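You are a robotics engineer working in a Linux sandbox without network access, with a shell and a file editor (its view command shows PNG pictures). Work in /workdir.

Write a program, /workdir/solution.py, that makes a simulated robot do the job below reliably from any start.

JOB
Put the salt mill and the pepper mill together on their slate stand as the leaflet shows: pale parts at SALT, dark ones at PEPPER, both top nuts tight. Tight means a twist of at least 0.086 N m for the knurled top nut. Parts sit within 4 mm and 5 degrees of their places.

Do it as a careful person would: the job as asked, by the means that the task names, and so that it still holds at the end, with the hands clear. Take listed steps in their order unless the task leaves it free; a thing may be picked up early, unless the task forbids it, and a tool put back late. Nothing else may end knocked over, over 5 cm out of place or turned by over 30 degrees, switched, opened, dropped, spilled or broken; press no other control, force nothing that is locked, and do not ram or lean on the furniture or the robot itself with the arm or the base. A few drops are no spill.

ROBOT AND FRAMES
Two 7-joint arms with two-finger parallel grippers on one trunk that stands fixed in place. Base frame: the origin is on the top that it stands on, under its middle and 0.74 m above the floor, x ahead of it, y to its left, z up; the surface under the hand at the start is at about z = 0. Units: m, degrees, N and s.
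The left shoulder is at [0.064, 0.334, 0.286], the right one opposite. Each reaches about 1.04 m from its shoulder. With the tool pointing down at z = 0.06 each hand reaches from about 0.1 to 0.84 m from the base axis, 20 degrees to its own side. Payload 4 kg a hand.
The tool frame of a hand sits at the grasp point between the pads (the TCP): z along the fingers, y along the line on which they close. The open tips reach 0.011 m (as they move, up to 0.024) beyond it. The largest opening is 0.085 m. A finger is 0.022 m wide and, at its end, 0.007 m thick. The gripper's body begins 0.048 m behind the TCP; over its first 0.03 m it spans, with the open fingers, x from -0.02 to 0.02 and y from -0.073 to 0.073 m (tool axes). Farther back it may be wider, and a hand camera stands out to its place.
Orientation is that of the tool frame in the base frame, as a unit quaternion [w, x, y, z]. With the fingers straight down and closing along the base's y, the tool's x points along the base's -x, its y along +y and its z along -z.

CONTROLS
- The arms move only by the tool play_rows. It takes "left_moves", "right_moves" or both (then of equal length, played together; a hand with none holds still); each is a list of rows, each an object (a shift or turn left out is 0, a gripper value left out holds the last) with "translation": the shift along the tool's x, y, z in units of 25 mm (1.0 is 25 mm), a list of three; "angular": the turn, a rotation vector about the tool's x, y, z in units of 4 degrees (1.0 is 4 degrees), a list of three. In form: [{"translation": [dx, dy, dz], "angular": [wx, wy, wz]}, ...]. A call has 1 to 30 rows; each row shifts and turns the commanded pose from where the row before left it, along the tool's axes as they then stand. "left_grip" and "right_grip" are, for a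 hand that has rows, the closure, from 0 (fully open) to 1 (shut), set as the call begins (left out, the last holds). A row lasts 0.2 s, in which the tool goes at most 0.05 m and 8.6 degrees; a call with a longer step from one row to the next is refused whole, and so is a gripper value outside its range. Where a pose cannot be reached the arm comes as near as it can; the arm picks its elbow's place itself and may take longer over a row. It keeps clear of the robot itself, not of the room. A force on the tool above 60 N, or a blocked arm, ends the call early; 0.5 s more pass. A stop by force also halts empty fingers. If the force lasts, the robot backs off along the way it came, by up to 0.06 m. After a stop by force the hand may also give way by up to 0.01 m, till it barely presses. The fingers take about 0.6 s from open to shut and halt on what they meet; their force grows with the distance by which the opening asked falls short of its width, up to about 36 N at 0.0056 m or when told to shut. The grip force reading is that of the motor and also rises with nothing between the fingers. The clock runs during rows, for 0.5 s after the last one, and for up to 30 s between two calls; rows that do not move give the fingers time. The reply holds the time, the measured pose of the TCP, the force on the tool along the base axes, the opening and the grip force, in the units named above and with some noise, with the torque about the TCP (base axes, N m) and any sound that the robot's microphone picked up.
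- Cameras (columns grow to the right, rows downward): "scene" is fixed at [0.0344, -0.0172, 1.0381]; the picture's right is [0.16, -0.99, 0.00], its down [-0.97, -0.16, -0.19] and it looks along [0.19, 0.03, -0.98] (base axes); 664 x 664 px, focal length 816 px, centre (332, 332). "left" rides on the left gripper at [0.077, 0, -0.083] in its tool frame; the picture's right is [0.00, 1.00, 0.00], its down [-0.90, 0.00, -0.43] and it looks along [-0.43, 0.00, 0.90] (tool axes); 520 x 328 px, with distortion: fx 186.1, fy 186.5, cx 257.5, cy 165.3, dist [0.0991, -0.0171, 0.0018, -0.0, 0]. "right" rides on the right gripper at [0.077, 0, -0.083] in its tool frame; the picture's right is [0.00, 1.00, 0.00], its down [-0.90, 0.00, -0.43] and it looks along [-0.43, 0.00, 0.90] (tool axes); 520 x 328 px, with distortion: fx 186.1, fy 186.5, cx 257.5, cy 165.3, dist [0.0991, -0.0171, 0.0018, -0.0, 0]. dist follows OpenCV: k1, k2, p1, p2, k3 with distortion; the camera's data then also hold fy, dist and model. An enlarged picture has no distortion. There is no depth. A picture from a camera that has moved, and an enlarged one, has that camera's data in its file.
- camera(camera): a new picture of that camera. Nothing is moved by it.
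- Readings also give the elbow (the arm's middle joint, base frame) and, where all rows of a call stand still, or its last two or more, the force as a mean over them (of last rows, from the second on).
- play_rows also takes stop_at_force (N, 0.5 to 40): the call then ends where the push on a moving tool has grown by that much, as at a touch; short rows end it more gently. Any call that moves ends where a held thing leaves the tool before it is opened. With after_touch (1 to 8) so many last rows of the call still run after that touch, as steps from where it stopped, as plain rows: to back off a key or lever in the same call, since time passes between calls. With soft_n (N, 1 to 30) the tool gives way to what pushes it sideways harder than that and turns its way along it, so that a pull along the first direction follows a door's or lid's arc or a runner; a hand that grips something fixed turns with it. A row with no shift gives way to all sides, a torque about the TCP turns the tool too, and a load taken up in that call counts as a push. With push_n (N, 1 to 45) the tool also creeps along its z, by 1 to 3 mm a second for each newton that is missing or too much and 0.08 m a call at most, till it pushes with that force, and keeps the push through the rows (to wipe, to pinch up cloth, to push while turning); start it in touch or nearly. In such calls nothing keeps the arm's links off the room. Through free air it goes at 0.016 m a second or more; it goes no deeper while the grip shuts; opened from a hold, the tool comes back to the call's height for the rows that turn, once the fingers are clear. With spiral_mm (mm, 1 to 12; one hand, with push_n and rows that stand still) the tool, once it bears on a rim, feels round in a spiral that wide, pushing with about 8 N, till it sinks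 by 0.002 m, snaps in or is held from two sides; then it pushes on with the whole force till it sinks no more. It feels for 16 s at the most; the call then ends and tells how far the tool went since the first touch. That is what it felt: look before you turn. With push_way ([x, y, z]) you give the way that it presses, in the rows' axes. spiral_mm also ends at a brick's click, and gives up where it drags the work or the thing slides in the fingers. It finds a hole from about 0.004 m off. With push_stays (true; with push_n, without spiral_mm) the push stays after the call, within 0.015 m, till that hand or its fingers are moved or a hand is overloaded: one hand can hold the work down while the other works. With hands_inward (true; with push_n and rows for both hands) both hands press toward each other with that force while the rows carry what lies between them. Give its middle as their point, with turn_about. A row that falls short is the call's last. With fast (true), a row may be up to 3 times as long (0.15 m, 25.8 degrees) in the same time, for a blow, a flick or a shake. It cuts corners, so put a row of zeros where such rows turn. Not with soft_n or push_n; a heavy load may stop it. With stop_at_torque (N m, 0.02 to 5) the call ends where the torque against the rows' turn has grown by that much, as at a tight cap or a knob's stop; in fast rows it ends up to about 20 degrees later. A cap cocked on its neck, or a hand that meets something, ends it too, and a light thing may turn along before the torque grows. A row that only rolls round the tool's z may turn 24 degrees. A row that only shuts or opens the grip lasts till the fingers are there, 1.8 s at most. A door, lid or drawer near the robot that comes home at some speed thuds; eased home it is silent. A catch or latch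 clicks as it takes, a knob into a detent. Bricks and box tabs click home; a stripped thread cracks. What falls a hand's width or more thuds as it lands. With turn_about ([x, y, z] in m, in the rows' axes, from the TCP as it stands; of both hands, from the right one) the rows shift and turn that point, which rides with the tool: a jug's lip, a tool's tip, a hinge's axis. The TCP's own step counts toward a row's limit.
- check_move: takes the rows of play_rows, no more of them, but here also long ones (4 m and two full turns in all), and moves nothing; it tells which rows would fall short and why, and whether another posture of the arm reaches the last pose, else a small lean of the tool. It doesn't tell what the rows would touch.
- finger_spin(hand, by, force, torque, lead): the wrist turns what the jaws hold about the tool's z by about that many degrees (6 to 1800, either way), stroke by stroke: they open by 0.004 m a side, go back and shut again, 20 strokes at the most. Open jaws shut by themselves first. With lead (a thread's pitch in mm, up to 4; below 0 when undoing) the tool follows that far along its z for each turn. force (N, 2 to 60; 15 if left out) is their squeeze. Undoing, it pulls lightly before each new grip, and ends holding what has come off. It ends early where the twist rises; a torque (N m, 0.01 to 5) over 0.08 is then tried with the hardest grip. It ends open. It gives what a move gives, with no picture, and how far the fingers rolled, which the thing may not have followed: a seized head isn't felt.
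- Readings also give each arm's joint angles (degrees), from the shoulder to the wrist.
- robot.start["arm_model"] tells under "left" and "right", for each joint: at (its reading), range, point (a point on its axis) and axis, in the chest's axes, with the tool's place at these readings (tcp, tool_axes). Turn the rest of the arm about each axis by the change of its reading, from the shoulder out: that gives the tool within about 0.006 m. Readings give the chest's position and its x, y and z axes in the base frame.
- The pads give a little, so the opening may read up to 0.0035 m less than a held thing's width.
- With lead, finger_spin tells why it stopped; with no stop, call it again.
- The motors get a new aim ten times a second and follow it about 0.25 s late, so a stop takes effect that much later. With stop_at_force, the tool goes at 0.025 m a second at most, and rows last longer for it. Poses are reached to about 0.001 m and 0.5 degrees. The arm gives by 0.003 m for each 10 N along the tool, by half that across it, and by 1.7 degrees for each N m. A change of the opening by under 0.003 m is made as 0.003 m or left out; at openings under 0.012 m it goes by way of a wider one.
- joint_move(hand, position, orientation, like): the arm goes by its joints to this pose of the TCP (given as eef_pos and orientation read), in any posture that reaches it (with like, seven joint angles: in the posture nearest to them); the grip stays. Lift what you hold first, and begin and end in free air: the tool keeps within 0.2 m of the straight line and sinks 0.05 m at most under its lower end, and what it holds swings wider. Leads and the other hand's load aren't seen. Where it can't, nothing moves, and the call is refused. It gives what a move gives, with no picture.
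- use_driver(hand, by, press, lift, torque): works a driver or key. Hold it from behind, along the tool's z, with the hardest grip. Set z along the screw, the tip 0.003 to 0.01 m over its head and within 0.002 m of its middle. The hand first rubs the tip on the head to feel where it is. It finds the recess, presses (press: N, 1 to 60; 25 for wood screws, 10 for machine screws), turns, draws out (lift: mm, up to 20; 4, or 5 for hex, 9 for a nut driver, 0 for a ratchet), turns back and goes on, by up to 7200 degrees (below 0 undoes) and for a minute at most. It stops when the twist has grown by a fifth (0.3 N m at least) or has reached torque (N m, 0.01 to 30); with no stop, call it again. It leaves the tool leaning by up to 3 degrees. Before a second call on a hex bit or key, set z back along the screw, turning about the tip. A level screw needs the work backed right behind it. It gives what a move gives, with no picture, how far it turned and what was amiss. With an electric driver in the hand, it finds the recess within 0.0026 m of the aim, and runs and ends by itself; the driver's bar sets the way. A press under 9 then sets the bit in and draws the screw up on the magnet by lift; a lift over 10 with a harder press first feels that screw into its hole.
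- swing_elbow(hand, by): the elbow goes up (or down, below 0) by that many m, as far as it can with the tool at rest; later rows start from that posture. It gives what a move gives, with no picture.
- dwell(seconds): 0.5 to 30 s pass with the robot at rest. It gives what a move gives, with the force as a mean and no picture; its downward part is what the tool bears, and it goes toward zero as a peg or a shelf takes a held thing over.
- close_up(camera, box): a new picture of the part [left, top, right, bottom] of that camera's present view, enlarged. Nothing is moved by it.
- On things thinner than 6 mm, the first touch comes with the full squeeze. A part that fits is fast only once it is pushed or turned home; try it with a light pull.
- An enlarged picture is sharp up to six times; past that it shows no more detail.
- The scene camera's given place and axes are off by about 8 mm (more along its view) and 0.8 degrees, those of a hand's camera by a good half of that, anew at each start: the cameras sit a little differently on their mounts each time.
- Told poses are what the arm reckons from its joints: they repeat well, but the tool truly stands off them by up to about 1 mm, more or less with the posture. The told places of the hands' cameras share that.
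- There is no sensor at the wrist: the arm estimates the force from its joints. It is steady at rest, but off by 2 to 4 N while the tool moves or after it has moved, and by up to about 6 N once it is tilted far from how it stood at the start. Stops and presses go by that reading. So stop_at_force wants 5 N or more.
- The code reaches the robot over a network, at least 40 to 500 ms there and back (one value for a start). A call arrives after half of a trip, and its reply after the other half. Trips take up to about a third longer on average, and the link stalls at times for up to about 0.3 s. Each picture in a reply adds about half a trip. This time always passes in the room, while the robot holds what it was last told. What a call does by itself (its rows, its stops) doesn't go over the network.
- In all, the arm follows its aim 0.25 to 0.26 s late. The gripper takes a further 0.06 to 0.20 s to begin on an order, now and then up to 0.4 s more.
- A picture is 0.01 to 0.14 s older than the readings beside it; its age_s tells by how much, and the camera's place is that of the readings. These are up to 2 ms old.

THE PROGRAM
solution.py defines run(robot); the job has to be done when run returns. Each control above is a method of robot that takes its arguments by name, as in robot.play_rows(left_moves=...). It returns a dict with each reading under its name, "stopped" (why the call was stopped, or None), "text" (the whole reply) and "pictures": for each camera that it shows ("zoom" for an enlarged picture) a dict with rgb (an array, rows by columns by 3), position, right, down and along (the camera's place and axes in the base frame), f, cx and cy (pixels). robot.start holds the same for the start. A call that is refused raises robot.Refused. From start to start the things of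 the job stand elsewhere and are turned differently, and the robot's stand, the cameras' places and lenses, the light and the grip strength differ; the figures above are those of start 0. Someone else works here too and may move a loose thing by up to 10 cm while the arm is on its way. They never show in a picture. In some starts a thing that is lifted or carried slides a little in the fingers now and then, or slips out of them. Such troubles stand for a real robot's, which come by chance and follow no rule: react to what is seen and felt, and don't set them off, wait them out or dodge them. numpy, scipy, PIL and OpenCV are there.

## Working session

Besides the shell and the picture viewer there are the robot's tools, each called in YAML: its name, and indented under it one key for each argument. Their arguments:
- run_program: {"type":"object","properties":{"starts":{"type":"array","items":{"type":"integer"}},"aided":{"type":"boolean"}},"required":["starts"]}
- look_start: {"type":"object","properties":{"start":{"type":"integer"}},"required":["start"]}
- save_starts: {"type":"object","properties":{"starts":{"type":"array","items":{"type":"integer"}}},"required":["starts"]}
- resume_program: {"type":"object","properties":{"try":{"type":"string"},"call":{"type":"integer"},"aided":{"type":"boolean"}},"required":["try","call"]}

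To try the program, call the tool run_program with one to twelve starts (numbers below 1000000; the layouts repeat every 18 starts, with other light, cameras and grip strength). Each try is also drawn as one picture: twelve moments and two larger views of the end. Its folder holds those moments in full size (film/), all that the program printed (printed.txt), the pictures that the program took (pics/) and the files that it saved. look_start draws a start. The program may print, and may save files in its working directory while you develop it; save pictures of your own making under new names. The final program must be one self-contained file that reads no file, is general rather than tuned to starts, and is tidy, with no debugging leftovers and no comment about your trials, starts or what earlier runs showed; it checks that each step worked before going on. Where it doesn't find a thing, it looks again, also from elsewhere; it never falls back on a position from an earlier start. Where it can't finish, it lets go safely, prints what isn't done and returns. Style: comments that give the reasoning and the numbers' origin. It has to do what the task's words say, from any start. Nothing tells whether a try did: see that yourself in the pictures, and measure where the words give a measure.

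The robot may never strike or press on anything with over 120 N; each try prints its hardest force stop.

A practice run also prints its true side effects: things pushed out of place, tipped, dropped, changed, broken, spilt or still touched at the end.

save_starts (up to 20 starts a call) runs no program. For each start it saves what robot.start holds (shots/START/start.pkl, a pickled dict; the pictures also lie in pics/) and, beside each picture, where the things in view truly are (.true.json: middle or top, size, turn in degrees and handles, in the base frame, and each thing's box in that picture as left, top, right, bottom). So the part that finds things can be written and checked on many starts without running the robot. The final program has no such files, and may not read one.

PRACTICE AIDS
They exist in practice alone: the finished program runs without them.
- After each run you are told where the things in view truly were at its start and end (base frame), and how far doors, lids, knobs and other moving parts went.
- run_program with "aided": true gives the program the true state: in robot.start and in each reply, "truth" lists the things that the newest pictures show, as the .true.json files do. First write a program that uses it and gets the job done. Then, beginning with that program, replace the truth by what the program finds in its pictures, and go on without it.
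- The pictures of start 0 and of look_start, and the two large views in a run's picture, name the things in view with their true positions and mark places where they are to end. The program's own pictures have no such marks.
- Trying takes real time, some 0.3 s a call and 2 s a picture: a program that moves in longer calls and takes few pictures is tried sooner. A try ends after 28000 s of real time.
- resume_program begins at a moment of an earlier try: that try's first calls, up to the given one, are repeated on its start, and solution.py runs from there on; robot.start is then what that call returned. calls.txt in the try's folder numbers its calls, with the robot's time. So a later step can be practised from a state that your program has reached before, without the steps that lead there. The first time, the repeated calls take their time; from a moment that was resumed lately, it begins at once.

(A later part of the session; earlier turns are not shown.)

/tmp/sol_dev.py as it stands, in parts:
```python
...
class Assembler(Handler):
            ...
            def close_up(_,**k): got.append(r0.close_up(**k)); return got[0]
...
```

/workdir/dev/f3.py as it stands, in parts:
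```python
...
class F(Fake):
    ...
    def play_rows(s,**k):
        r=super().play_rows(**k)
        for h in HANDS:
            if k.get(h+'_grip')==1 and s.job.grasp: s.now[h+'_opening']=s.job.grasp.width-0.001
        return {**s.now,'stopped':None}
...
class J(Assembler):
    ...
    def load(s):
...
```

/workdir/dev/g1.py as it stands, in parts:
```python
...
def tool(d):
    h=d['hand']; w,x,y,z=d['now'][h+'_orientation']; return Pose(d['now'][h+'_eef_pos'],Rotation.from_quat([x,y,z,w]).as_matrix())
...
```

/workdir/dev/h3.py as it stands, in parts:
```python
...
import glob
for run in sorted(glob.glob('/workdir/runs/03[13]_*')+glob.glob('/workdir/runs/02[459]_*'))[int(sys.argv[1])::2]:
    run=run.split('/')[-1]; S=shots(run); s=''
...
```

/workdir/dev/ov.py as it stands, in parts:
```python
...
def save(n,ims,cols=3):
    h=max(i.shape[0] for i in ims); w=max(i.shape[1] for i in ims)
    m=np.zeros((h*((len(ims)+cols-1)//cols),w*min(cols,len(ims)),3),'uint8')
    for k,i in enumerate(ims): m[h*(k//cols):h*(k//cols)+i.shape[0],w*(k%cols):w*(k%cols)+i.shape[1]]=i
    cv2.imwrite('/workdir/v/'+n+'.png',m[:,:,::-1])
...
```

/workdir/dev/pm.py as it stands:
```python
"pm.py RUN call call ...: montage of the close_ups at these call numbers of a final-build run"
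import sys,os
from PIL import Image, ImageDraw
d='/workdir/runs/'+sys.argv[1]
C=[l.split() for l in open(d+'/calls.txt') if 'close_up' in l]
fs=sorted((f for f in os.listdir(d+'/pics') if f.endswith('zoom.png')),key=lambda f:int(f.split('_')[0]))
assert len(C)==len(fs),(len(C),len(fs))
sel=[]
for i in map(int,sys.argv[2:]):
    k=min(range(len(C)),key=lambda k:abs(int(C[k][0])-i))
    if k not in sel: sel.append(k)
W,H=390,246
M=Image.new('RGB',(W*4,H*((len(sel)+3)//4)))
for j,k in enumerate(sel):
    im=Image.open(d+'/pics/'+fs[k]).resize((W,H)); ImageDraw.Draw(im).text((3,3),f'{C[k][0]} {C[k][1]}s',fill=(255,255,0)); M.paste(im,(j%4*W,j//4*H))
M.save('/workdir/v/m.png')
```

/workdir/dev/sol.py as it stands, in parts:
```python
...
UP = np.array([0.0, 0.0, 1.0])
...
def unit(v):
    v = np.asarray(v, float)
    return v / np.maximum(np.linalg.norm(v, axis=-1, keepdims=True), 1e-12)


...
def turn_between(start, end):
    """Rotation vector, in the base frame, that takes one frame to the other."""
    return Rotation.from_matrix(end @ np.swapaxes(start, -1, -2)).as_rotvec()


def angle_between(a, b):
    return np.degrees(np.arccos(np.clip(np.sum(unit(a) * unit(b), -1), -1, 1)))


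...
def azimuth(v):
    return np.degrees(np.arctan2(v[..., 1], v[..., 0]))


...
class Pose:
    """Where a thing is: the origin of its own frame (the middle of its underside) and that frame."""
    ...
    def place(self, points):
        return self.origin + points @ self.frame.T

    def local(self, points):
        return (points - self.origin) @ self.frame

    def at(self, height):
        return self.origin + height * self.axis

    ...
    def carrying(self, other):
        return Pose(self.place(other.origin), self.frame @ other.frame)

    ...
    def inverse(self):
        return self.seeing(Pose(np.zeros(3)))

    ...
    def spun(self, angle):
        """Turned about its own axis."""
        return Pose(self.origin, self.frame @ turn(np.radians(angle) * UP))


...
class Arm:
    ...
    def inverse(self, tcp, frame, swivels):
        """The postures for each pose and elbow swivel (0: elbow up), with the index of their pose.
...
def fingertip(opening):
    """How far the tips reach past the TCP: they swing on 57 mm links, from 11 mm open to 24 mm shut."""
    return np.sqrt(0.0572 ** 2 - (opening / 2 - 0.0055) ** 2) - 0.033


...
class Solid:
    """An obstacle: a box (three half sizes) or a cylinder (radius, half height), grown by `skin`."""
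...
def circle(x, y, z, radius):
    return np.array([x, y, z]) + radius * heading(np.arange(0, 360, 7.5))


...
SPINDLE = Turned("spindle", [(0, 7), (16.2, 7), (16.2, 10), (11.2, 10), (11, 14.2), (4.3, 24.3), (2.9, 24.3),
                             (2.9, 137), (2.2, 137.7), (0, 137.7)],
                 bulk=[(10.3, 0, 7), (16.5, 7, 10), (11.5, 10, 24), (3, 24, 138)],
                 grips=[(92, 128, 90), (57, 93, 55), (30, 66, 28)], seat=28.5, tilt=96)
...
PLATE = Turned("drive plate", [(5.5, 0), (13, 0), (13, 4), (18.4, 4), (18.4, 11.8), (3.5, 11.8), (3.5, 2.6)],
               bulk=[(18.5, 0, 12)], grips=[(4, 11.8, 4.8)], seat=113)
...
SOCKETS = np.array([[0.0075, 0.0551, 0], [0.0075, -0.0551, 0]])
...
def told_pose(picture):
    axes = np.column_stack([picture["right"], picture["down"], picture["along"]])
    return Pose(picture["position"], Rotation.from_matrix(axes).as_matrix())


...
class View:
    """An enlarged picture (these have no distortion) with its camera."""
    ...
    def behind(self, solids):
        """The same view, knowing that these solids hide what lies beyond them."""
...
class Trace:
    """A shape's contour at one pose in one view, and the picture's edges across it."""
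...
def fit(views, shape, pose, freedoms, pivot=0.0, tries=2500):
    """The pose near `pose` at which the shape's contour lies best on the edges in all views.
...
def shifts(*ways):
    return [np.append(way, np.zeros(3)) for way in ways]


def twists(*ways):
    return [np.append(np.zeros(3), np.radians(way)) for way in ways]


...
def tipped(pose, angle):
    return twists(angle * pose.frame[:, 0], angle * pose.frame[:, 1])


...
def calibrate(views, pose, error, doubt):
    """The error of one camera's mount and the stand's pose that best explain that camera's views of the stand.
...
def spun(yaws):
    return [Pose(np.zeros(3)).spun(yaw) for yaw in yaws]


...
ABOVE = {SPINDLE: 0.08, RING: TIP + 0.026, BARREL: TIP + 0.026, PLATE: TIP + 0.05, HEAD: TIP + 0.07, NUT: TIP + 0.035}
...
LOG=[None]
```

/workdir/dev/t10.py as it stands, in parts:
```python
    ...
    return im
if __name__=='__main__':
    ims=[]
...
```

```bash
cd /workdir/dev; python3 pm.py 041_start136 412 419 421 447 449 476 478 599 606 608 617 619; grep -v "note(" src/60_vision.py
```

```text
# ---------------------------------------------------------------- pictures

FINE = 16           # slopes are kept as whole numbers, in sixteenths of the picture's grain
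CLEAN = 0.0028      # the grain of a good picture's colour slopes; a poor camera in dim light has four times as much


def told_pose(picture):
    axes = np.column_stack([picture["right"], picture["down"], picture["along"]])
    return Pose(picture["position"], Rotation.from_matrix(axes).as_matrix())


def mounted(told, error):
    """A camera's true pose from its told one and the error of its mount (shift and turn in its own axes)."""
    return told.carrying(Pose(error[:3], turn(error[3:])))


def tones(rgb):
    """Logarithms make contrast the same in light and shade; the two colour ratios ignore shadows altogether."""
    red, green, blue = np.moveaxis(np.log(rgb.astype(np.float32) + 12), -1, 0)
    return np.stack([(red + 2 * green + blue) / 4, red - green, green - blue], -1)


def slopes_of(rgb, blur):
    """The slopes of the tones to the right and downward, and their grain: their size where all is plain."""
    smooth = cv2.GaussianBlur(tones(rgb), (0, 0), blur)
    slopes = [cv2.Sobel(smooth, cv2.CV_32F, *way) / 8 for way in ((1, 0), (0, 1))]
    return slopes, np.maximum(np.median(np.hypot(*slopes), (0, 1)), 0.002)


class View:
    """An enlarged picture (these have no distortion) with its camera."""

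    def __init__(self, hand, picture, told, error, target):
        self.hand, self.told, self.camera = hand, told, mounted(told, error)
        self.distance = max(self.camera.local(target)[2], 0.05)
        # The told centre counts from the picture's corner, pixel indices from the first pixel's middle.
        self.focal, self.centre = picture["f"], np.array([picture["cx"], picture["cy"]]) - 0.5
        self.size = np.array(picture["rgb"].shape[1::-1])
        self.screen = np.full(self.size[::-1], np.inf, np.float32)      # depth of what is known to block the view
        self.rgb = picture["rgb"]
        # A grainy picture is smoothed more; what grain is left is made up for by averaging along the contours.
        self.blur = 0.9 * float(np.clip(slopes_of(self.rgb, 0.9)[1][2] / CLEAN, 1, 5)) ** 0.35
        slopes, grain = slopes_of(self.rgb, self.blur)
        self.graininess = max(1.2 * grain[2] / CLEAN, 1)
        self.slopes = [np.rint(FINE * slope / grain).astype(np.int16) for slope in slopes]
        self.maps = {}                  # kept by `edge_maps`, and shared with the view's copies

    def project(self, points, camera=None):
        seen = (camera or self.camera).local(points)
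        return self.centre + self.focal * seen[..., :2] / np.maximum(seen[..., 2:], 1e-3)

    def scale(self, point):
        """Pixels a metre at that point."""
        return self.focal / max(self.camera.local(point)[2], 0.02)

    def behind(self, solids):
        """The same view, knowing that these solids hide what lies beyond them."""
        view = copy.copy(self)
        view.screen = np.full_like(self.screen, np.inf)
        rim = heading(np.arange(0, 360, 30.0)) @ self.camera.frame.T
        for solid in sorted(solids, key=lambda solid: -self.camera.local(solid.centre)[2]):
            points = (solid.corners()[:, None] + (solid.skin + 0.001) * rim).reshape(-1, 3)
            points = points[self.camera.local(points)[:, 2] > 0.03]
            if len(points):
                hull = cv2.convexHull(np.clip(self.project(points), -2e4, 2e4).astype(np.int32))
                cv2.fillConvexPoly(view.screen, hull, float(self.camera.local(solid.centre)[2]))
        np.minimum(view.screen, self.screen, out=view.screen)
        return view

    def shows(self, points):
        """Which points lie in the picture with nothing known in front of them."""
        pixels = self.project(points)
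        inside = ((pixels > 3) & (pixels < self.size - 4)).all(-1)
        column, row = np.moveaxis((pixels * inside[..., None]).astype(int), -1, 0)
        return inside & (self.camera.local(points)[..., 2] < self.screen[row, column])

    @staticmethod
    def sample(image, pixels):
        pixels = np.asarray(pixels, np.float32)
        return cv2.remap(image, pixels[..., 0], pixels[..., 1], cv2.INTER_LINEAR, borderMode=cv2.BORDER_REPLICATE)

    def brightness(self, points):
        """The logarithm of the brightness at those of the points that show."""
        column, row = np.rint(self.project(points[self.shows(points)])).astype(int).T
        return tones(self.rgb[row, column])[:, 0]

    def normals(self, points, tangents):
        along = unit(self.project(points + 1e-4 * tangents) - self.project(points))
        return along[:, ::-1] * [1, -1]

    def across(self, pixels, normals, reach):
        """The slopes along and across each normal, in units of the grain, from -reach to reach pixels along it."""
        line = pixels[:, None] + np.arange(-reach, reach + 1)[:, None] * normals[:, None]
        right, down = (self.sample(slope, line) / np.float32(FINE) for slope in self.slopes)
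        x, y = normals.T[:, :, None, None].astype(np.float32)
        return right * x + down * y, right * y - down * x


def edge_credit(strength):
    """0 for what grain alone gives (up to 2.5), nearing 1 for any clear edge."""
    over = np.maximum(strength - 2.5, 0)
    return over / (over + 2.5)


class Trace:
    """A shape's contour at one pose in one view, and the picture's edges across it."""

    def __init__(self, view, shape, pose, spacing=0.002):
        spacing = max(spacing, 2.5 / view.scale(pose.origin))
        points, tangents = shape.contour(pose.local(view.camera.origin), spacing)
        seen = view.shows(pose.place(points))
        # Any two lines pass for a thin shaft, so the wide part of a thing is also judged by itself.
        wide = length(points[:, :2]) > shape.radius / 4
        self.view, self.points, self.wide = view, points[seen], wide[seen]
        self.share = min(seen.sum() / max(len(seen), 1), self.wide.sum() / max(wide.sum(), 1))
        self.pixels = view.project(pose.place(self.points))
        self.normals = view.normals(pose.place(self.points), tangents[seen] @ pose.frame.T)
        depths = view.camera.local(pose.place(self.points))[:, 2:]
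        apart = cdist(self.pixels, self.pixels) * depths / (spacing * view.focal)
        # Rims seen edge-on crowd their points onto one line, which must count only once.
        self.weights = 1 / np.exp(-2.5 * np.square(np.minimum(apart, 3))).sum(1)
        # Each point is averaged with two neighbours to either side on its own line.
        order = np.abs(np.arange(len(apart)) - np.arange(len(apart))[:, None])
        beside = (order <= 2) & (apart <= 1.5 * order) & (self.normals @ self.normals.T > 0.7)
        count = np.maximum(beside.sum(1, keepdims=True), 1)
        self.mixing = (beside * np.minimum(np.sqrt(count), view.graininess) / count).astype(np.float32)

    def offsets(self, pose, camera=None):
        """How far, in pixels along its normal, each point lies from here with the thing at another pose."""
        return np.sum((self.view.project(pose.place(self.points), camera) - self.pixels) * self.normals, 1)

    def ridges(self, reach):
        """Credit for each crest of edge strength along the normals, zero between the crests."""
        square, skew = (np.square(np.tensordot(self.mixing, slope, 1)).sum(2)
                        for slope in self.view.across(self.pixels, self.normals, reach + 1))
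        strength = np.sqrt(np.maximum(square - 3 * skew, 0))
        middle = strength[:, 1:-1]
        return edge_credit(middle) * ((middle >= strength[:, :-2]) & (middle > strength[:, 2:])), strength

    def nearest_edges(self, reach=4):
        """For each point the offset of the likeliest edge, to a fraction of a pixel, and its credit."""
        credit, strength = self.ridges(reach)
        places, rows = np.arange(-reach, reach + 1), np.arange(len(credit))
        best = np.argmax((credit > 0) * strength[:, 1:-1] * np.exp(-np.square(places / (0.6 * reach))), 1)
        before, at, after = (strength[rows, best + k] for k in range(3))
        fraction = np.clip((after - before) / (2 * (2 * at - before - after) + 1e-6), -0.5, 0.5)
        return places[best] + fraction, credit[rows, best]


def fit(views, shape, pose, freedoms, pivot=0.0, tries=2500):
    """The pose near `pose` at which the shape's contour lies best on the edges in all views.

    `freedoms` are rows of (shift, turn) that span how far the pose may be off. Returns the pose, the share of the
    visible contour that has an edge under it, and the share of the contour that is visible in the best view.
    """
    freedoms, random = np.array(freedoms, float), np.random.default_rng(0)

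    def posed(x):
        return pose.moved(*np.split(x @ freedoms, 2), pivot)

    def linear(x):
        traces = [Trace(view, shape, posed(x)) for view in views]
        traces = [trace for trace in traces if len(trace.points) >= 8]
        slopes = [np.column_stack([trace.offsets(posed(x + 0.01 * way)) / 0.01 for way in np.eye(len(x))])
                  for trace in traces]
        return traces, slopes

    # First by random samples of the whole span, which stray edges cannot trap, in ever smaller spans.
    x, span = np.zeros(len(freedoms)), 1.0
    while True:
        traces, slopes = linear(x)
        if not traces:
            return pose, 0.0, 0.0
        slope = np.vstack(slopes)
        reach = int(min(span * np.abs(slope).sum(1).max(), 90)) + 2
        blur = max(1.0, span * np.sqrt(np.square(slope).sum(1).mean()) / tries ** (1 / len(x)))
        credit = np.vstack([trace.ridges(reach)[0] for trace in traces])
        credit = np.max([np.roll(credit, k, 1) * np.exp(-0.5 * (k / blur) ** 2)
                         for k in range(-int(2 * blur), int(2 * blur) + 1)], 0)
        samples = np.vstack([0 * x, random.uniform(-span, span, (tries, len(x)))])
        columns = np.clip(np.rint(samples @ slope.T).astype(int) + reach, 0, 2 * reach)
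        weights = np.hstack([trace.weights for trace in traces])
        scores = credit[np.arange(len(credit)), columns] @ weights / weights.sum()
        scores -= 0.02 * np.square(x + samples).mean(1)
        x, span = x + samples[np.argmax(scores)], span * 0.4
        if blur <= 1.0:
            break
    # Then by least squares on the nearest edges.
    for reach in (4, 3, 3):
        traces, slopes = linear(x)
        if not traces:
            return pose, 0.0, 0.0
        slope = np.vstack(slopes)
        offset, credit = np.hstack([trace.nearest_edges(reach) for trace in traces])
        step = 0 * x
        for _ in range(4):
            weight = credit / (1 + np.square((offset - slope @ step) / 0.8))
            step = np.linalg.solve(slope.T @ (weight[:, None] * slope) + 4 * np.eye(len(x)),
                                   slope.T @ (weight * offset) - 4 * x)
        x = x + step
    # The sections are good to about 0.3 mm, the edges to the width of the smoothing.
    allowed = np.hstack([np.full(len(trace.points), trace.view.blur + 0.0003 * trace.view.scale(pose.origin))
                         for trace in traces])
    agree = np.minimum(1, 1.5 * credit) * np.exp(-0.5 * np.square((offset - slope @ step) / allowed))
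    weights, wide = np.hstack([(trace.weights, trace.wide) for trace in traces])
    match = min(np.average(agree, weights=weights), np.average(agree, weights=weights * wide) if wide.sum() > 30 else 1)
    return posed(x), match, max(trace.share for trace in traces)


def shifts(*ways):
    return [np.append(way, np.zeros(3)) for way in ways]


def twists(*ways):
    return [np.append(np.zeros(3), np.radians(way)) for way in ways]


def on_table(reach):
    return shifts([reach, 0, 0], [0, reach, 0])


def anywhere(reach):
    return shifts(*reach * np.eye(3))


def tipped(pose, angle):
    return twists(angle * pose.frame[:, 0], angle * pose.frame[:, 1])


def shade(views, shape, pose):
    """The logarithm of how much brighter the part is than the table round it."""
    shades = []
    for view in views:
        spots = (pose.place(shape.surface(pose.local(view.camera.origin))),
                 pose.origin * [1, 1, 0] + (shape.radius + 0.025) * heading(np.arange(0, 360, 10.0)))
        part, table = map(view.brightness, spots)
        if min(len(part), len(table)) > 10:
            shades.append(np.median(part) - np.median(table))
    return np.median(shades) if shades else 0.0


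def foot_scores(view, pose):
    """How well each turn from 0 to 89 degrees of the spindle's square foot explains a view of it from the side.

    Three upright edges show: both sides, and the nearest corner with its two bevel lines. The faces between are plain.
    """
    eye = pose.local(view.camera.origin)
    toward = unit(eye * [1, 1, 0])
    side, across = np.cross(UP, toward), np.arange(-140, 141) / 1e4
    band = across[:, None] * side + np.linspace(0.002, 0.005, 9)[:, None, None] * UP
    profile = view.sample(tones(view.rgb), view.project(pose.place(band))).mean(0)
    slope = length(np.gradient(cv2.GaussianBlur(profile, (1, 13), 0, sigmaY=2), axis=0))
    credit = slope / (slope + 0.01)
    # The foot is 14 mm square with 0.6 mm bevels: eight corners, 9.4 mm from its middle.
    corners = 0.0094 * heading(np.arange(90.0)[:, None] + (np.arange(45, 360, 90)[:, None] + [-2.6, 2.6]).ravel())
    at = corners @ side / (1 - corners @ toward / length(eye))
    edges = np.column_stack([at.min(1), np.take_along_axis(at, np.argsort(corners @ toward, 1)[:, -2:], 1), at.max(1)])
    faces = edges[:, :1] + np.linspace(0, 1, 60) * (edges[:, 3:] - edges[:, :1])
    plain = np.abs(faces[:, :, None] - edges[:, None]).min(2) > 0.001
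    offsets = np.arange(-15, 16)[:, None, None] / 1e4
    scores = np.interp(edges + offsets, across, credit).mean(2)
    scores -= (np.interp(faces + offsets, across, credit) * plain).max(2) / 2
    return (scores - 0.1 * np.square(offsets[..., 0] / 0.0015)).max(0)


def calibrate(views, pose, error, doubt):
    """The error of one camera's mount and the stand's pose that best explain that camera's views of the stand.

    `doubt` is how far, in metres, the stand may lie from `pose`; its height is that of the table, which views from
    above could not tell from the camera's own. Returns both and the number of views that agree.
    """
    spread = np.repeat([0.008, 0.015, doubt, 4 * doubt], [3, 3, 2, 1])
    x, used = np.append(error, np.zeros(3)), []

    def stand(x):
        return pose.moved(np.append(x[6:8], 0), x[8] * UP)

    for reach in (0.02, 0.005, 0.002):
        used = []
        for view in views:
            view.camera = mounted(view.told, x[:6])
            seen, match, share = fit([view], STAND, stand(x), anywhere(reach) + twists(200 * reach * UP))
            if match > 0.5 and share > 0.4:
                trace = Trace(view, STAND, seen)
                used.append((trace, *trace.nearest_edges(3)))

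        def misses(x):
            pixels = [(trace.offsets(stand(x), mounted(trace.view.told, x[:6])) - offset) * credit
                      for trace, offset, credit in used]
            return np.concatenate([x / spread] + pixels)

        x = least_squares(misses, x, loss="soft_l1", x_scale=spread).x
    for view in views:
        view.camera = mounted(view.told, x[:6])
    return x[:6], stand(x), len(used)
```

View /workdir/v/m.png

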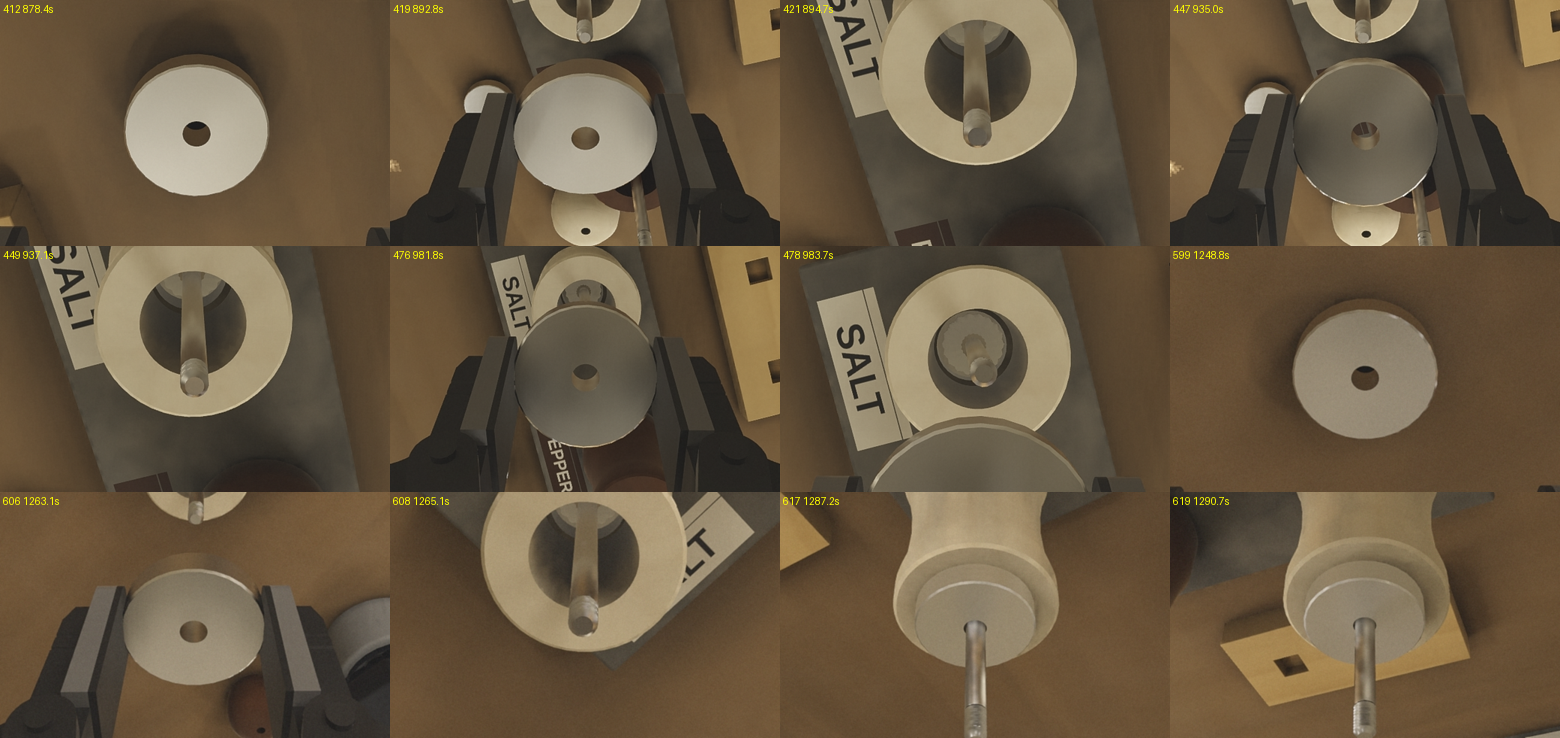

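```bash
cd /workdir/dev; grep -n "def look" -A22 src/70_mover.py | grep -v "note("; grep -n "mounts" src/*.py | head; grep -n "def learn_camera" -A34 src/80_survey.py | grep -v "note("; grep -n "^PLATE\|^SPINDLE\|^TIP\|^ABOVE\|^MATCH\|^BARREL" -A2 src/*.py | cut -c1-160; cat ../runs/041_start135/pics/012_zoom.json; cat ov.py | head -30
```

```text
191:    def look(self, hand, target, radius):
192-        """An enlarged view, from where the hand is, of what lies within `radius` of the target."""
193-        lens, mount = self.robot.start["pictures"][hand], self.mounts[hand]
194-        size = np.array(lens["rgb"].shape[1::-1])
195-        seen = mounted(self.pose(hand).carrying(mount), self.errors[hand]).local(target)
196-        slope = seen[:2] / max(seen[2], 0.02)
197-        square, (k1, k2) = min(slope @ slope, 3.0), lens["dist"][:2]
198-        middle = np.array([lens["cx"], lens["cy"]]) + lens["f"] * slope * (1 + k1 * square + k2 * square ** 2)
199-        half = size / 2 * np.clip(2 * lens["f"] * radius * (1 + square / 2) / max(seen[2], 0.02) / size[1], 1 / 6, 1)
200-        middle = np.clip(middle, half, size - half)
201-        try:
202-            picture = self.robot.close_up(camera=hand, box=[*(middle - half), *(middle + half)])["pictures"]["zoom"]
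203-        except self.robot.Refused as why:
204-            raise Trouble(f"close_up was refused: {why}")
205-        # The camera's place is reckoned from the TCP's, so that what is seen and what is commanded err alike.
206-        frame = told_pose(picture).frame
207-        told = Pose(self.pose(hand).origin + frame @ mount.frame.T @ mount.origin, frame)
208-        view = View(hand, picture, told, self.errors[hand], target)
209-        return view.behind(TRUNK + self.solids("left") + self.solids("right"))
210-
211-
src/70_mover.py:31:        self.mounts = {hand: self.pose(hand).seeing(told_pose(robot.start["pictures"][hand])) for hand in HANDS}
src/70_mover.py:177:        ways = unit(tcps + frames @ self.mounts[hand].origin - target)
src/70_mover.py:184:        frames, mount, space = tool_frame(yaws, leans), self.mounts[hand], self.space(hand)
src/70_mover.py:193:        lens, mount = self.robot.start["pictures"][hand], self.mounts[hand]
src/90_job.py:72:        camera = self.aim[hand].carrying(self.mounts[hand]).origin
158:    def learn_camera(self, hand, looks, doubt, views, others):
159-        """Adds the `looks` at the stand to `views`, calibrates the camera on these, and corrects the `others` too."""
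160-        target = self.stand.pose.at(0.03)
161-        yaws, leans = np.meshgrid([0, 15, -15, 30, -30], [0, 12, -12, 25])
162-        self.park(OTHER[hand])
163-        for yaw, lean, distance, aside in looks:
164-            with contextlib.suppress(NoWay):
165-                self.face(hand, target, distance, yaw + yaws, lean + leans, 2 * np.abs(yaws) + 3 * np.abs(leans), aside)
166-                views.append(self.look(hand, target, 0.075))
167-        error, pose, count = calibrate(self.screened(views), self.stand.pose, self.errors[hand], doubt)
169-        if count < 3:
170-            raise Trouble("too few views of the stand agree")
171-        self.errors[hand], self.stands[hand] = error, pose
172-        self.place_stand(pose)
173-        for view in views + others:
174-            view.camera = mounted(view.told, error)
175-
176-    def read_labels(self, views):
177-        """SALT is printed on a pale label, PEPPER on a dark one."""
178-        patch = grid((-0.009, -0.026), (0.01, 0.027), 0.003)
179-        shades = [np.median(np.hstack([view.brightness(self.stand.pose.place(label + patch)) for view in views]))
180-                  for label in LABELS]
182-        self.sockets = dict(zip(MILLS, SOCKETS[np.argsort(shades)[::-1]]))
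183-
184-    def find_fixtures(self, views):
185-        """The leaflet and the spindle block, which the hands must keep off."""
186-        def find(known, shape, low, high, yaws):
187-            if known is None or not self.still_there(views, known):
188-                for _, pose in scan(views, shape, grid(low, high, 0.005), 0.005, spun(yaws), 1):
189-                    pose, match, _ = fit(views, shape, pose, on_table(0.006) + twists(3 * UP))
191-                    if match > MATCH:
192-                        return Thing(shape, pose)
src/50_shapes.py:126:SPINDLE = Turned("spindle", [(0, 7), (16.2, 7), (16.2, 10), (11.2, 10), (11, 14.2), (4.3, 24.3), (2.9, 24.3),
src/50_shapes.py-127-                             (2.9, 137), (2.2, 137.7), (0, 137.7)],
src/50_shapes.py-128-                 bulk=[(10.3, 0, 7), (16.5, 7, 10), (11.5, 10, 24), (3, 24, 138)],
--
src/50_shapes.py:132:BARREL = Turned("barrel", [(20.5, 0), (27.4, 0), (28.6, 7.3), (28, 20.7), (24.4, 34), (23, 48), (22.8, 62), (24.9, 77),
src/50_shapes.py-133-                           (26.3, 89.7), (26, 91), (13.9, 91), (13.9, 25.8), (20.5, 25.8)],
src/50_shapes.py-134-                bulk=[(28.5, 0, 35), (26.3, 35, 91)], grips=[(84, 91, 75), (44, 70, 40), (6, 22, 5)], seat=26)
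src/50_shapes.py:135:PLATE = Turned("drive plate", [(5.5, 0), (13, 0), (13, 4), (18.4, 4), (18.4, 11.8), (3.5, 11.8), (3.5, 2.6)],
src/50_shapes.py-136-               bulk=[(18.5, 0, 12)], grips=[(4, 11.8, 4.8)], seat=113)
src/50_shapes.py-137-HEAD = Turned("head", [(21.5, 0), (25, 0), (27.9, 8.6), (28.2, 18.9), (26.1, 28.7), (20, 35.8), (10, 39.2), (3.7, 39.2),
--
src/50_shapes.py:144:TIP, SOCKET_RIM = SPINDLE.seat + SPINDLE.height, 0.035
src/50_shapes.py-145-THREAD = 0.0056                                          # how far above its seat the nut rests before it is turned
src/50_shapes.py-146-# The stand's x points from the labels to the sockets.
--
src/80_survey.py:4:MATCH = 0.5
src/80_survey.py-5-# Views of the stand as (yaw, lean, distance, sideways slope). From four sides and two distances, a shift of the camera
src/80_survey.py-6-# on its mount can be told from a turn.
--
src/85_grasp.py:8:ABOVE = {SPINDLE: 0.08, RING: TIP + 0.026, BARREL: TIP + 0.026, PLATE: TIP + 0.05, HEAD: TIP + 0.07, NUT: TIP + 0.035}
src/85_grasp.py-9-# Tilts at which a part may be put down on the way to being upright. From those under 80 it settles upright by itself.
src/85_grasp.py-10-RESTS = {SPINDLE: (0, 96), RING: (0, 90), BARREL: (0, 90, 180), PLATE: (0, 70, 90, 180), HEAD: (0, 45, 70, 100, 180),
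{"position": [0.4503, 0.3364, 0.4678], "right": [0.8652, -0.5015, -0.0022], "down": [-0.4873, -0.8417, 0.2328], "along": [-0.1186, -0.2004, -0.9725], "f": 459.9, "cx": 258.7, "cy": 225.9, "age_s": 0.042}from base import *
def circ(c,r,n=40):
    a=np.linspace(0,2*np.pi,n+1); return np.array(c)+r*np.stack([np.cos(a),np.sin(a),0*a],1)
def boxl(lo,hi):
    out=[]
    for z in (lo[2],hi[2]): out.append([[lo[0],lo[1],z],[hi[0],lo[1],z],[hi[0],hi[1],z],[lo[0],hi[1],z],[lo[0],lo[1],z]])
    for x in (lo[0],hi[0]):
        for y in (lo[1],hi[1]): out.append([[x,y,lo[2]],[x,y,hi[2]]])
    return out
def draw(c,lines,s=3,crop=None,gamma=0.7,col=(0,255,0)):
    im=cv2.resize((255*(c['rgb']/255.)**gamma).astype('uint8'),None,fx=s,fy=s,interpolation=cv2.INTER_CUBIC)
    for l in lines:
        l=np.array(l,float); l=np.concatenate([np.linspace(a,b,6) for a,b in zip(l[:-1],l[1:])])
        if ((l-c['position'])@c['along']).min()<0.02: continue
        cv2.polylines(im,[np.round(((project(c,l)+0.5)*s-0.5)*8).astype('int32')],False,col,1,cv2.LINE_AA,3)
    if crop is not None:
        u=project(c,[crop[0]])[0]*s; im=cv2.getRectSubPix(im,(crop[1],crop[1]),(float(u[0]),float(u[1])))
    return im
def save(n,ims,cols=3):
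    h=max(i.shape[0] for i in ims); w=max(i.shape[1] for i in ims)
    m=np.zeros((h*((len(ims)+cols-1)//cols),w*min(cols,len(ims)),3),'uint8')
    for k,i in enumerate(ims): m[h*(k//cols):h*(k//cols)+i.shape[0],w*(k%cols):w*(k%cols)+i.shape[1]]=i
    cv2.imwrite('/workdir/v/'+n+'.png',m[:,:,::-1])
def truefix(path):
    "scene camera corrected on the true boxes' middles"
    from scipy.optimize import least_squares
    c=load(path); T=[t for t in json.load(open(path[:-4]+'.true.json'))['things'] if t['size'][2]<0.02 and t['size'][0]<0.05]
    P=np.array([t['centre'] for t in T]); U=np.array([[(t['box'][0]+t['box'][2])/2,(t['box'][1]+t['box'][3])/2] for t in T])
    def mod(x):
        d=dict(c); d['position']=c['position']+x[:3]
```

```bash
cd /workdir/dev; sed -n 1,18p src/80_survey.py; cat > u1.py <<'E'
import sys,os,json,numpy as np,cv2
from sol import *
import sol
sol.LOG[0]=sys.stdout
def loadrun(run):
    d='/workdir/runs/'+run
    C=[int(l.split()[0]) for l in open(d+'/calls.txt') if 'close_up' in l]
    fs=sorted((f for f in os.listdir(d+'/pics') if f.endswith('zoom.png')),key=lambda f:int(f.split('_')[0]))
    def pic(call):
        f=d+'/pics/'+fs[C.index(call)]; p=json.load(open(f[:-4]+'.json')); p['rgb']=cv2.imread(f)[:,:,::-1].copy(); return p
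    return C,pic
if __name__=='__main__':
    C,pic=loadrun(sys.argv[1])
    for c in C[:34]:
        p=pic(c); t=told_pose(p); w=t.frame@[(260-p['cx'])/p['f'],(164-p['cy'])/p['f'],1]; k=(0.03-t.origin[2])/w[2]
        print(c,np.round(t.origin,2),np.round(t.origin+k*w,3))
E
python3 build.py -; python3 u1.py 041_start135
```

```text
# ---------------------------------------------------------------- finding the things

# Share of a contour that must have an edge under it. A thing that is there gives 0.55 to 0.95, clutter up to 0.45.
MATCH = 0.5
# Views of the stand as (yaw, lean, distance, sideways slope). From four sides and two distances, a shift of the camera
# on its mount can be told from a turn.
HIGH_LOOKS = [(180, 0, 0.33, 0.6), (90, -10, 0.33, -0.6), (0, -30, 0.33, 0.6), (-90, 10, 0.34, -0.6)]
NEAR_LOOKS = [(-135, 20, 0.22, 0), (135, 25, 0.22, 0), (45, -25, 0.2, 0), (-45, 0, 0.2, 0)]
# Where the left hand looks to cover its half of the table; the right hand's half is the mirror image.
TILES = [(0.43, 0.3), (0.62, 0.3), (0.62, 0.52), (0.43, 0.52), (0.24, 0.52), (0.05, 0.52), (0.05, 0.3), (0.24, 0.3),
         (0.05, 0.1), (0.24, 0.1), (0.43, 0.1)]
LAID_OUT, STRAYED = 0.345, 0.65     # how far from the stand the parts lie at first, and how far they may roll
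OUTWARD = np.array([[1, 0, 0], [0, 1, 0], [0, -1, 0]])


def box(low, high):
    low, high = np.array(low, float), np.array(high, float)
    return Solid((low + high) / 2, (high - low) / 2)
9 [0.45 0.34 0.47] [0.428 0.298 0.03 ]
12 [0.5  0.37 0.45] [0.62  0.299 0.03 ]
20 [0.5  0.31 0.4 ] [0.619 0.518 0.03 ]
22 [0.43 0.28 0.4 ] [0.43  0.518 0.03 ]
24 [0.24 0.31 0.35] [0.239 0.518 0.03 ]
27 [0.26 0.3  0.35] [0.051 0.3   0.03 ]
29 [0.34 0.36 0.39] [0.239 0.3   0.03 ]
31 [0.23 0.2  0.35] [0.051 0.101 0.03 ]
33 [0.27 0.12 0.41] [0.237 0.099 0.03 ]
36 [0.47 0.1  0.41] [0.427 0.1   0.03 ]
42 [ 0.47 -0.3   0.41] [ 0.428 -0.298  0.03 ]
46 [ 0.5  -0.09  0.4 ] [ 0.617 -0.295  0.03 ]
48 [ 0.5  -0.31  0.4 ] [ 0.617 -0.516  0.03 ]
50 [ 0.43 -0.28  0.4 ] [ 0.429 -0.515  0.03 ]
53 [ 0.34 -0.34  0.35] [ 0.241 -0.516  0.03 ]
56 [ 0.26 -0.3   0.35] [ 0.054 -0.298  0.03 ]
58 [ 0.34 -0.36  0.39] [ 0.241 -0.298  0.03 ]
60 [ 0.23 -0.2   0.35] [ 0.053 -0.101  0.03 ]
62 [ 0.27 -0.12  0.41] [ 0.239 -0.097  0.03 ]
65 [ 0.47 -0.1   0.41] [ 0.428 -0.098  0.03 ]
70 [ 0.16 -0.21  0.3 ] [ 0.242 -0.048  0.03 ]
73 [ 0.38 -0.14  0.31] [ 0.247 -0.043  0.03 ]
78 [0.24 0.13 0.31] [ 0.243 -0.032  0.03 ]
81 [ 0.07 -0.18  0.29] [ 0.237 -0.04   0.03 ]
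88 [ 0.16 -0.21  0.3 ] [ 0.249 -0.047  0.03 ]
95 [0.32 0.18 0.27] [ 0.254 -0.038  0.03 ]
101 [0.19 0.13 0.31] [ 0.248 -0.032  0.03 ]
105 [ 0.07 -0.17  0.29] [ 0.242 -0.039  0.03 ]
108 [ 0.15 -0.13  0.2 ] [ 0.253 -0.037  0.03 ]
111 [0.14 0.06 0.19] [ 0.251 -0.046  0.03 ]
117 [ 0.23 -0.06  0.23] [ 0.244 -0.042  0.03 ]
120 [ 0.29 -0.08  0.22] [ 0.246 -0.036  0.03 ]
125 [ 0.15 -0.14  0.2 ] [ 0.252 -0.031  0.03 ]
129 [0.14 0.07 0.19] [ 0.257 -0.043  0.03 ]
```

```bash
cd /workdir/dev; python3 u1.py 041_start136 | sed -n 19,36p; cat > u2.py <<'E'
from u1 import *
import ov
run=sys.argv[1]; cal=[int(x) for x in sys.argv[2].split(',')]; sx,sy=map(float,sys.argv[3].split(','))
C,pic=loadrun(run)
V=lambda c,e,t: View('left',pic(c),told_pose(pic(c)),e,t)
best=None
for yaw in (0,):
    st=Pose([sx,sy,0]).spun(yaw)
    views=[V(c,np.zeros(6),st.at(.03)) for c in cal]
    err,stand,n=calibrate(views,st,np.zeros(6),0.01); err,stand,n=calibrate(views,stand,err,0.004)
print('cal',n,np.round(err*1e3,1),np.round(stand.origin*1e3,1),azimuth(stand.frame[:,0]))
mount=Pose([0.077,0,-0.083],np.column_stack([[0,1,0],unit([-.9026,0,-.4305]),unit([-.4305,0,.9026])]))
sock=SOCKETS[np.argmax(SOCKETS[:,1])]
sp=Pose(stand.place(sock+SPINDLE.seat*UP),stand.frame)
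ims=[]
for pair in sys.argv[4:]:
    a,b=map(int,pair.split(','))
    v=V(a,err,sp.at(.2)); tool=v.told.carrying(mount.inverse())
    print('tool',np.round(tool.origin*1e3,1),'lean',angle_between(tool.axis,-UP))
    pose=Pose([*sp.origin[:2],ABOVE[PLATE]]); across=tool.frame[:,1]; ahead=np.cross(across,pose.axis); pivot=pose.local(tool.origin)[2]
    v=V(a,err,pose.at(.006))
    w=0.0368
    pads=[Solid(tool.place([0,s*(w/2+0.0035-.001),fingertip(w)-0.019]),(0.011,0.0035,0.019),tool.frame) for s in (1,-1)]
    v=v.behind(pads)
    firm=fit([v],PLATE,pose,shifts(0.003*ahead,0.001*across)+twists(3*across,ahead),pivot)
    slid=fit([v],PLATE,pose,shifts(0.008*ahead,0.001*across,0.01*pose.axis)+twists(15*across,2*ahead),pivot,8000)
    for n,(p,m,_) in (('firm',firm),('slid',slid)):
        print(a,n,np.round(tool.frame.T@(p.origin-pose.origin)*1e3,2),np.round(np.degrees(turn_between(pose.frame,p.frame))@tool.frame,1),round(m,2))
        im=cv2.resize(v.rgb,None,fx=1.4,fy=1.4); t=Trace(v,PLATE,p,0.001)
        for u in t.pixels: cv2.circle(im,tuple(np.round((u+.5)*1.4-.5).astype(int)),1,(0,255,0),-1)
        ims.append(im[40:420,140:590])
    v=V(b,err,sp.at(.13)); seen,m,_=fit([v],SPINDLE,sp,tipped(sp,1.2))
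    print(b,'tip',np.round(tool.frame.T@(seen.at(SPINDLE.height)-sp.at(SPINDLE.height))*1e3,2),round(m,2))
    im=cv2.resize(v.rgb,None,fx=1.4,fy=1.4); t=Trace(v,SPINDLE,seen,0.001)
    for u in t.pixels: cv2.circle(im,tuple(np.round((u+.5)*1.4-.5).astype(int)),1,(0,255,0),-1)
    ims.append(im[0:380,140:590])
ov.save('u',ims)
E
python3 u2.py 041_start135 88,95,101,105,108,111,117,120 0.248,-0.04 333,335 487,489
```

```text
56 [ 0.27 -0.12  0.41] [ 0.236 -0.1    0.03 ]
59 [ 0.47 -0.1   0.41] [ 0.427 -0.101  0.03 ]
64 [ 0.16 -0.26  0.3 ] [ 0.245 -0.096  0.03 ]
70 [ 0.38 -0.19  0.31] [ 0.25  -0.094  0.03 ]
75 [0.24 0.08 0.31] [ 0.244 -0.083  0.03 ]
78 [ 0.07 -0.22  0.29] [ 0.237 -0.089  0.03 ]
85 [ 0.16 -0.26  0.3 ] [ 0.248 -0.097  0.03 ]
92 [0.32 0.13 0.27] [ 0.254 -0.087  0.03 ]
96 [0.19 0.08 0.31] [ 0.248 -0.082  0.03 ]
99 [ 0.08 -0.22  0.29] [ 0.241 -0.09   0.03 ]
101 [ 0.15 -0.18  0.21] [ 0.257 -0.086  0.03 ]
104 [0.14 0.02 0.19] [ 0.251 -0.099  0.03 ]
110 [ 0.26 -0.08  0.23] [ 0.24  -0.092  0.03 ]
113 [ 0.29 -0.13  0.22] [ 0.245 -0.082  0.03 ]
119 [ 0.18 -0.16  0.23] [ 0.249 -0.087  0.03 ]
124 [0.14 0.02 0.19] [ 0.251 -0.092  0.03 ]
cal 8 [-0.1 -4.2 -5.6 -6.2  7.1  2.4] [248.1 -40.1   0. ] -0.030757324071096083
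tool [255.7  15.4 244.1] lean 0.07095114164418326
333 firm [ 0.17  0.34 -0.  ] [-0.1 -0.4 -0. ] 0.96
333 slid [-0.41  0.34  0.63] [-0.2 -0.9 -0. ] 0.96
335 tip [-0.4  0.5  0. ] 0.23
tool [255.3  15.2 244.8] lean 0.15127722818043118
487 firm [-0.3  -0.26 -0.  ] [ 0.2 -0.7  0. ] 0.96
487 slid [-0.21 -0.27 -0.11] [ 0.2 -0.6  0. ] 0.96
489 tip [0.29 0.86 0.01] 0.22
```

View /workdir/v/u.png

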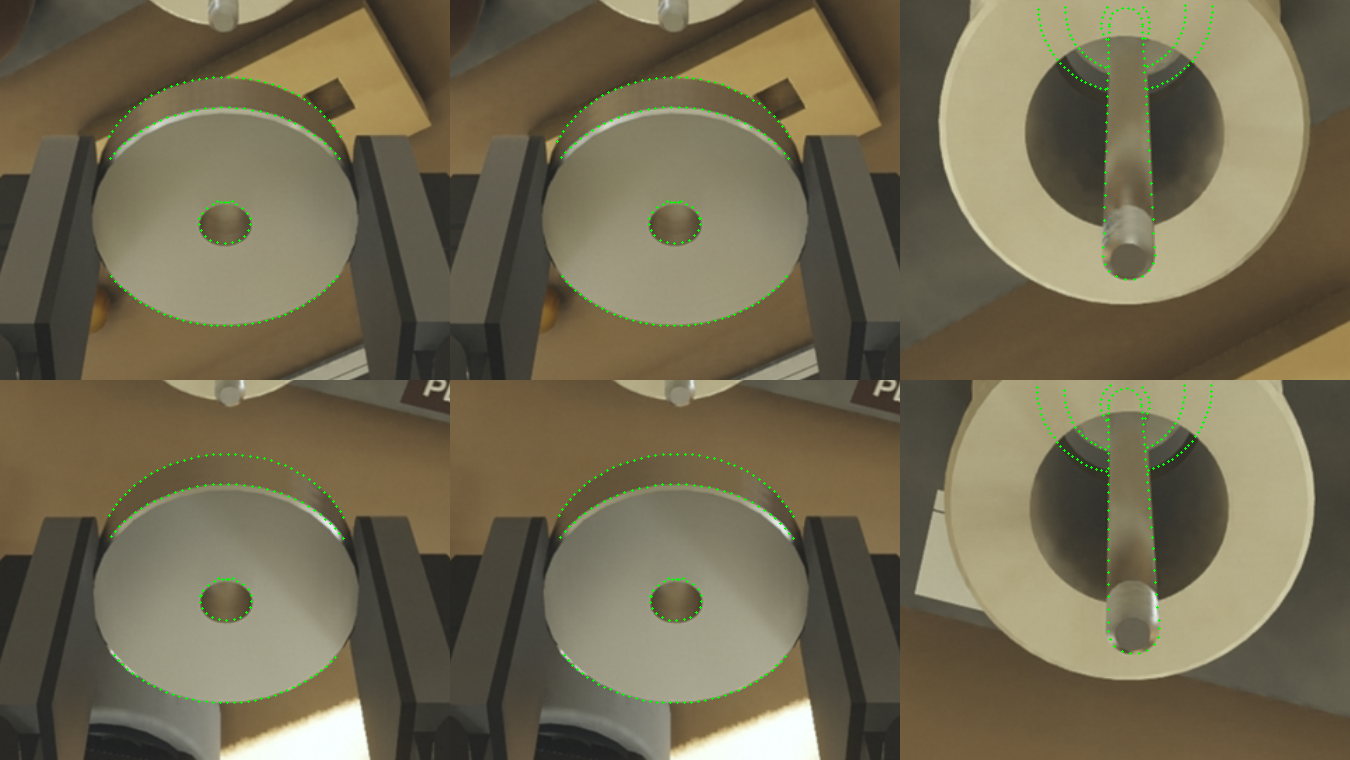

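```bash
cd /workdir; cat > solution.py <<'E'
import numpy as np
def show(r):
    print({k:r[k] for k in r if k in ('clock','stopped','left_eef_pos','left_contact_force','left_ft_torque','left_opening','left_grip_force','left_joint angles','left_orientation')})
def tr(r):
    for t in r.get('truth',[]):
        if any(w in t['name'] for w in ('plate','spindle','salt mill barrel')) and 'star' not in t['name'] and 'block' not in t['name']: print('   ',{k:v for k,v in t.items() if k not in('box',)})
def run(robot):
    show(robot.start)
    show(robot.dwell(seconds=1))
    r=robot.close_up(camera='left',box=[195,150,325,232]); tr(r)
    for i in range(8):
        r=robot.play_rows(left_moves=[{'translation':[0,0,0.0013/0.025]}]*3,stop_at_force=7); show(r)
        if r['stopped']: break
    r=robot.close_up(camera='left',box=[195,150,325,232]); tr(r)
E
sed -n 333,342p runs/041_start135/calls.txt
```

```text
333 724.3 s close_up
334 726.3 s play_rows
335 726.6 s close_up
336 728.7 s play_rows
337 731.2 s play_rows
338 732.5 s play_rows
339 736.2 s play_rows
340 737.2 s play_rows
341 738.4 s play_rows
342 740.5 s play_rows
```

resume_program:
  try: "041_start135"
  call: 339
  aided: true

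```text
start 135: the program ran to its end; ended at 741 s after 4 calls; force stops 0; side effects: pm salt plate is still touched; picture: runs/042_start135/film.png
truly, at the start (base frame, m): mill spindle middle [0.467, -0.094, 0.069], turned 99.0 degrees; salt grinding ring middle [0.111, -0.098, 0.007], turned -134.0 degrees; salt mill barrel middle [0.351, 0.075, 0.046], turned 176.0 degrees; drive plate middle [0.157, 0.09, 0.006], turned 129.0 degrees; salt mill head middle [0.275, -0.246, 0.02], turned -37.0 degrees; mill spindle middle [0.363, -0.152, 0.069], turned 95.0 degrees; pepper grinding ring middle [0.275, 0.222, 0.007], turned 178.0 degrees; pepper mill barrel middle [0.422, -0.262, 0.046], turned -172.0 degrees; drive plate middle [0.084, -0.186, 0.006], turned 170.0 degrees; pepper mill head middle [0.354, 0.283, 0.02], turned 155.0 degrees; knurled top nut middle [0.392, 0.154, 0.009], turned -179.0 degrees; knurled top nut middle [0.421, -0.152, 0.009], turned 115.0 degrees; spindle block middle [0.373, -0.04, 0.009], turned -90.0 degrees; leaflet middle [0.603, -0.018, 0.133], turned -89.0 degrees; slate mill stand middle [0.248, -0.04, 0.018], turned -90.0 degrees
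truly, at the end (base frame, m): mill spindle middle [0.257, 0.014, 0.098], turned 90.0 degrees; salt mill barrel middle [0.257, 0.014, 0.072], turned 176.0 degrees; drive plate middle [0.254, 0.016, 0.167], turned 97.0 degrees; salt mill head middle [0.275, -0.246, 0.02], turned -37.0 degrees; mill spindle middle [0.256, -0.095, 0.098], turned 90.0 degrees; pepper mill barrel middle [0.257, -0.093, 0.072], turned -171.0 degrees; drive plate middle [0.084, -0.186, 0.006], turned 170.0 degrees; pepper mill head middle [0.354, 0.283, 0.02], turned 155.0 degrees; knurled top nut middle [0.392, 0.154, 0.009], turned -179.0 degrees; knurled top nut middle [0.421, -0.152, 0.009], turned 115.0 degrees; slate mill stand middle [0.248, -0.04, 0.018], turned -90.0 degrees; spindle block middle [0.373, -0.04, 0.009], turned -90.0 degrees; leaflet middle [0.603, -0.018, 0.133], turned -89.0 degrees; star face plate middle [0.348, -0.498, 0.01], turned -54.0 degrees
0.966, -0.001], 'left_contact_force': [-1.5, -2.0, -0.2], 'left_ft_torque': [0.53, -0.18, -0.05], 'left_opening': 0.0355, 'left_grip_force': 28.7, 'left_joint angles': [10.3, 35.0, -71.4, 109.8, 37.2, 63.2, 113.2]}
{'stopped': None, 'clock': 738.0, 'left_eef_pos': [0.2528, 0.0175, 0.1864], 'left_orientation': [-0.008, 0.259, 0.966, -0.002], 'left_contact_force': [-1.0, 0.1, 0.6], 'left_ft_torque': [0.19, 0.06, 0.0], 'left_opening': 0.0355, 'left_grip_force': 28.8, 'left_joint angles': [10.1, 35.4, -71.5, 109.5, 36.9, 63.5, 113.6]}
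    {'name': 'mill spindle', 'centre': [0.258, 0.014, 0.098], 'size': [0.033, 0.033, 0.138], 'yaw': 90.0, 'tilt': 1, 'foot_top_z': [0.029, 0.168]}
    {'name': 'salt mill barrel', 'centre': [0.257, 0.014, 0.072], 'size': [0.056, 0.056, 0.091], 'yaw': 176.0, 'tilt': 1, 'foot_top_z': [0.026, 0.119]}
    {'name': 'drive plate', 'centre': [0.254, 0.016, 0.167], 'size': [0.037, 0.035, 0.012], 'yaw': 98.0, 'tilt': 57, 'foot_top_z': [0.142, 0.191]}
    {'name': 'mill spindle', 'centre': [0.256, -0.095, 0.098], 'size': [0.033, 0.033, 0.138], 'yaw': 90.0, 'tilt': 0, 'foot_top_z': [0.029, 0.167]}
    {'name': 'drive plate', 'centre': [0.084, -0.186, 0.006], 'size': [0.037, 0.035, 0.012], 'yaw': 170.0, 'tilt': 0, 'foot_top_z': [0.0, 0.012]}
{'stopped': "stopped in row 3 (left hand): the force on the tool changed by as much as was asked; the commanded pose now lies on the row's line, as far along as the tool got", 'clock': 740.2, 'left_eef_pos': [0.2527, 0.0168, 0.1863], 'left_orientation': [-0.008, 0.259, 0.966, -0.002], 'left_contact_force': [-1.0, -2.9, 1.9], 'left_ft_torque': [0.73, 0.01, -0.08], 'left_opening': 0.0355, 'left_grip_force': 28.6, 'left_joint angles': [10.2, 35.4, -71.5, 109.4, 36.9, 63.5, 113.5]}
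    {'name': 'mill spindle', 'centre': [0.257, 0.014, 0.098], 'size': [0.033, 0.033, 0.138], 'yaw': 90.0, 'tilt': 1, 'foot_top_z': [0.029, 0.168]}
    {'name': 'salt mill barrel', 'centre': [0.257, 0.014, 0.072], 'size': [0.056, 0.056, 0.091], 'yaw': 176.0, 'tilt': 1, 'foot_top_z': [0.026, 0.119]}
    {'name': 'drive plate', 'centre': [0.254, 0.016, 0.167], 'size': [0.037, 0.035, 0.012], 'yaw': 97.0, 'tilt': 58, 'foot_top_z': [0.142, 0.191]}
    {'name': 'mill spindle', 'centre': [0.256, -0.095, 0.098], 'size': [0.033, 0.033, 0.138], 'yaw': 90.0, 'tilt': 0, 'foot_top_z': [0.029, 0.167]}
    {'name': 'drive plate', 'centre': [0.084, -0.186, 0.006], 'size': [0.037, 0.035, 0.012], 'yaw': 170.0, 'tilt': 0, 'foot_top_z': [0.0, 0.012]}
```

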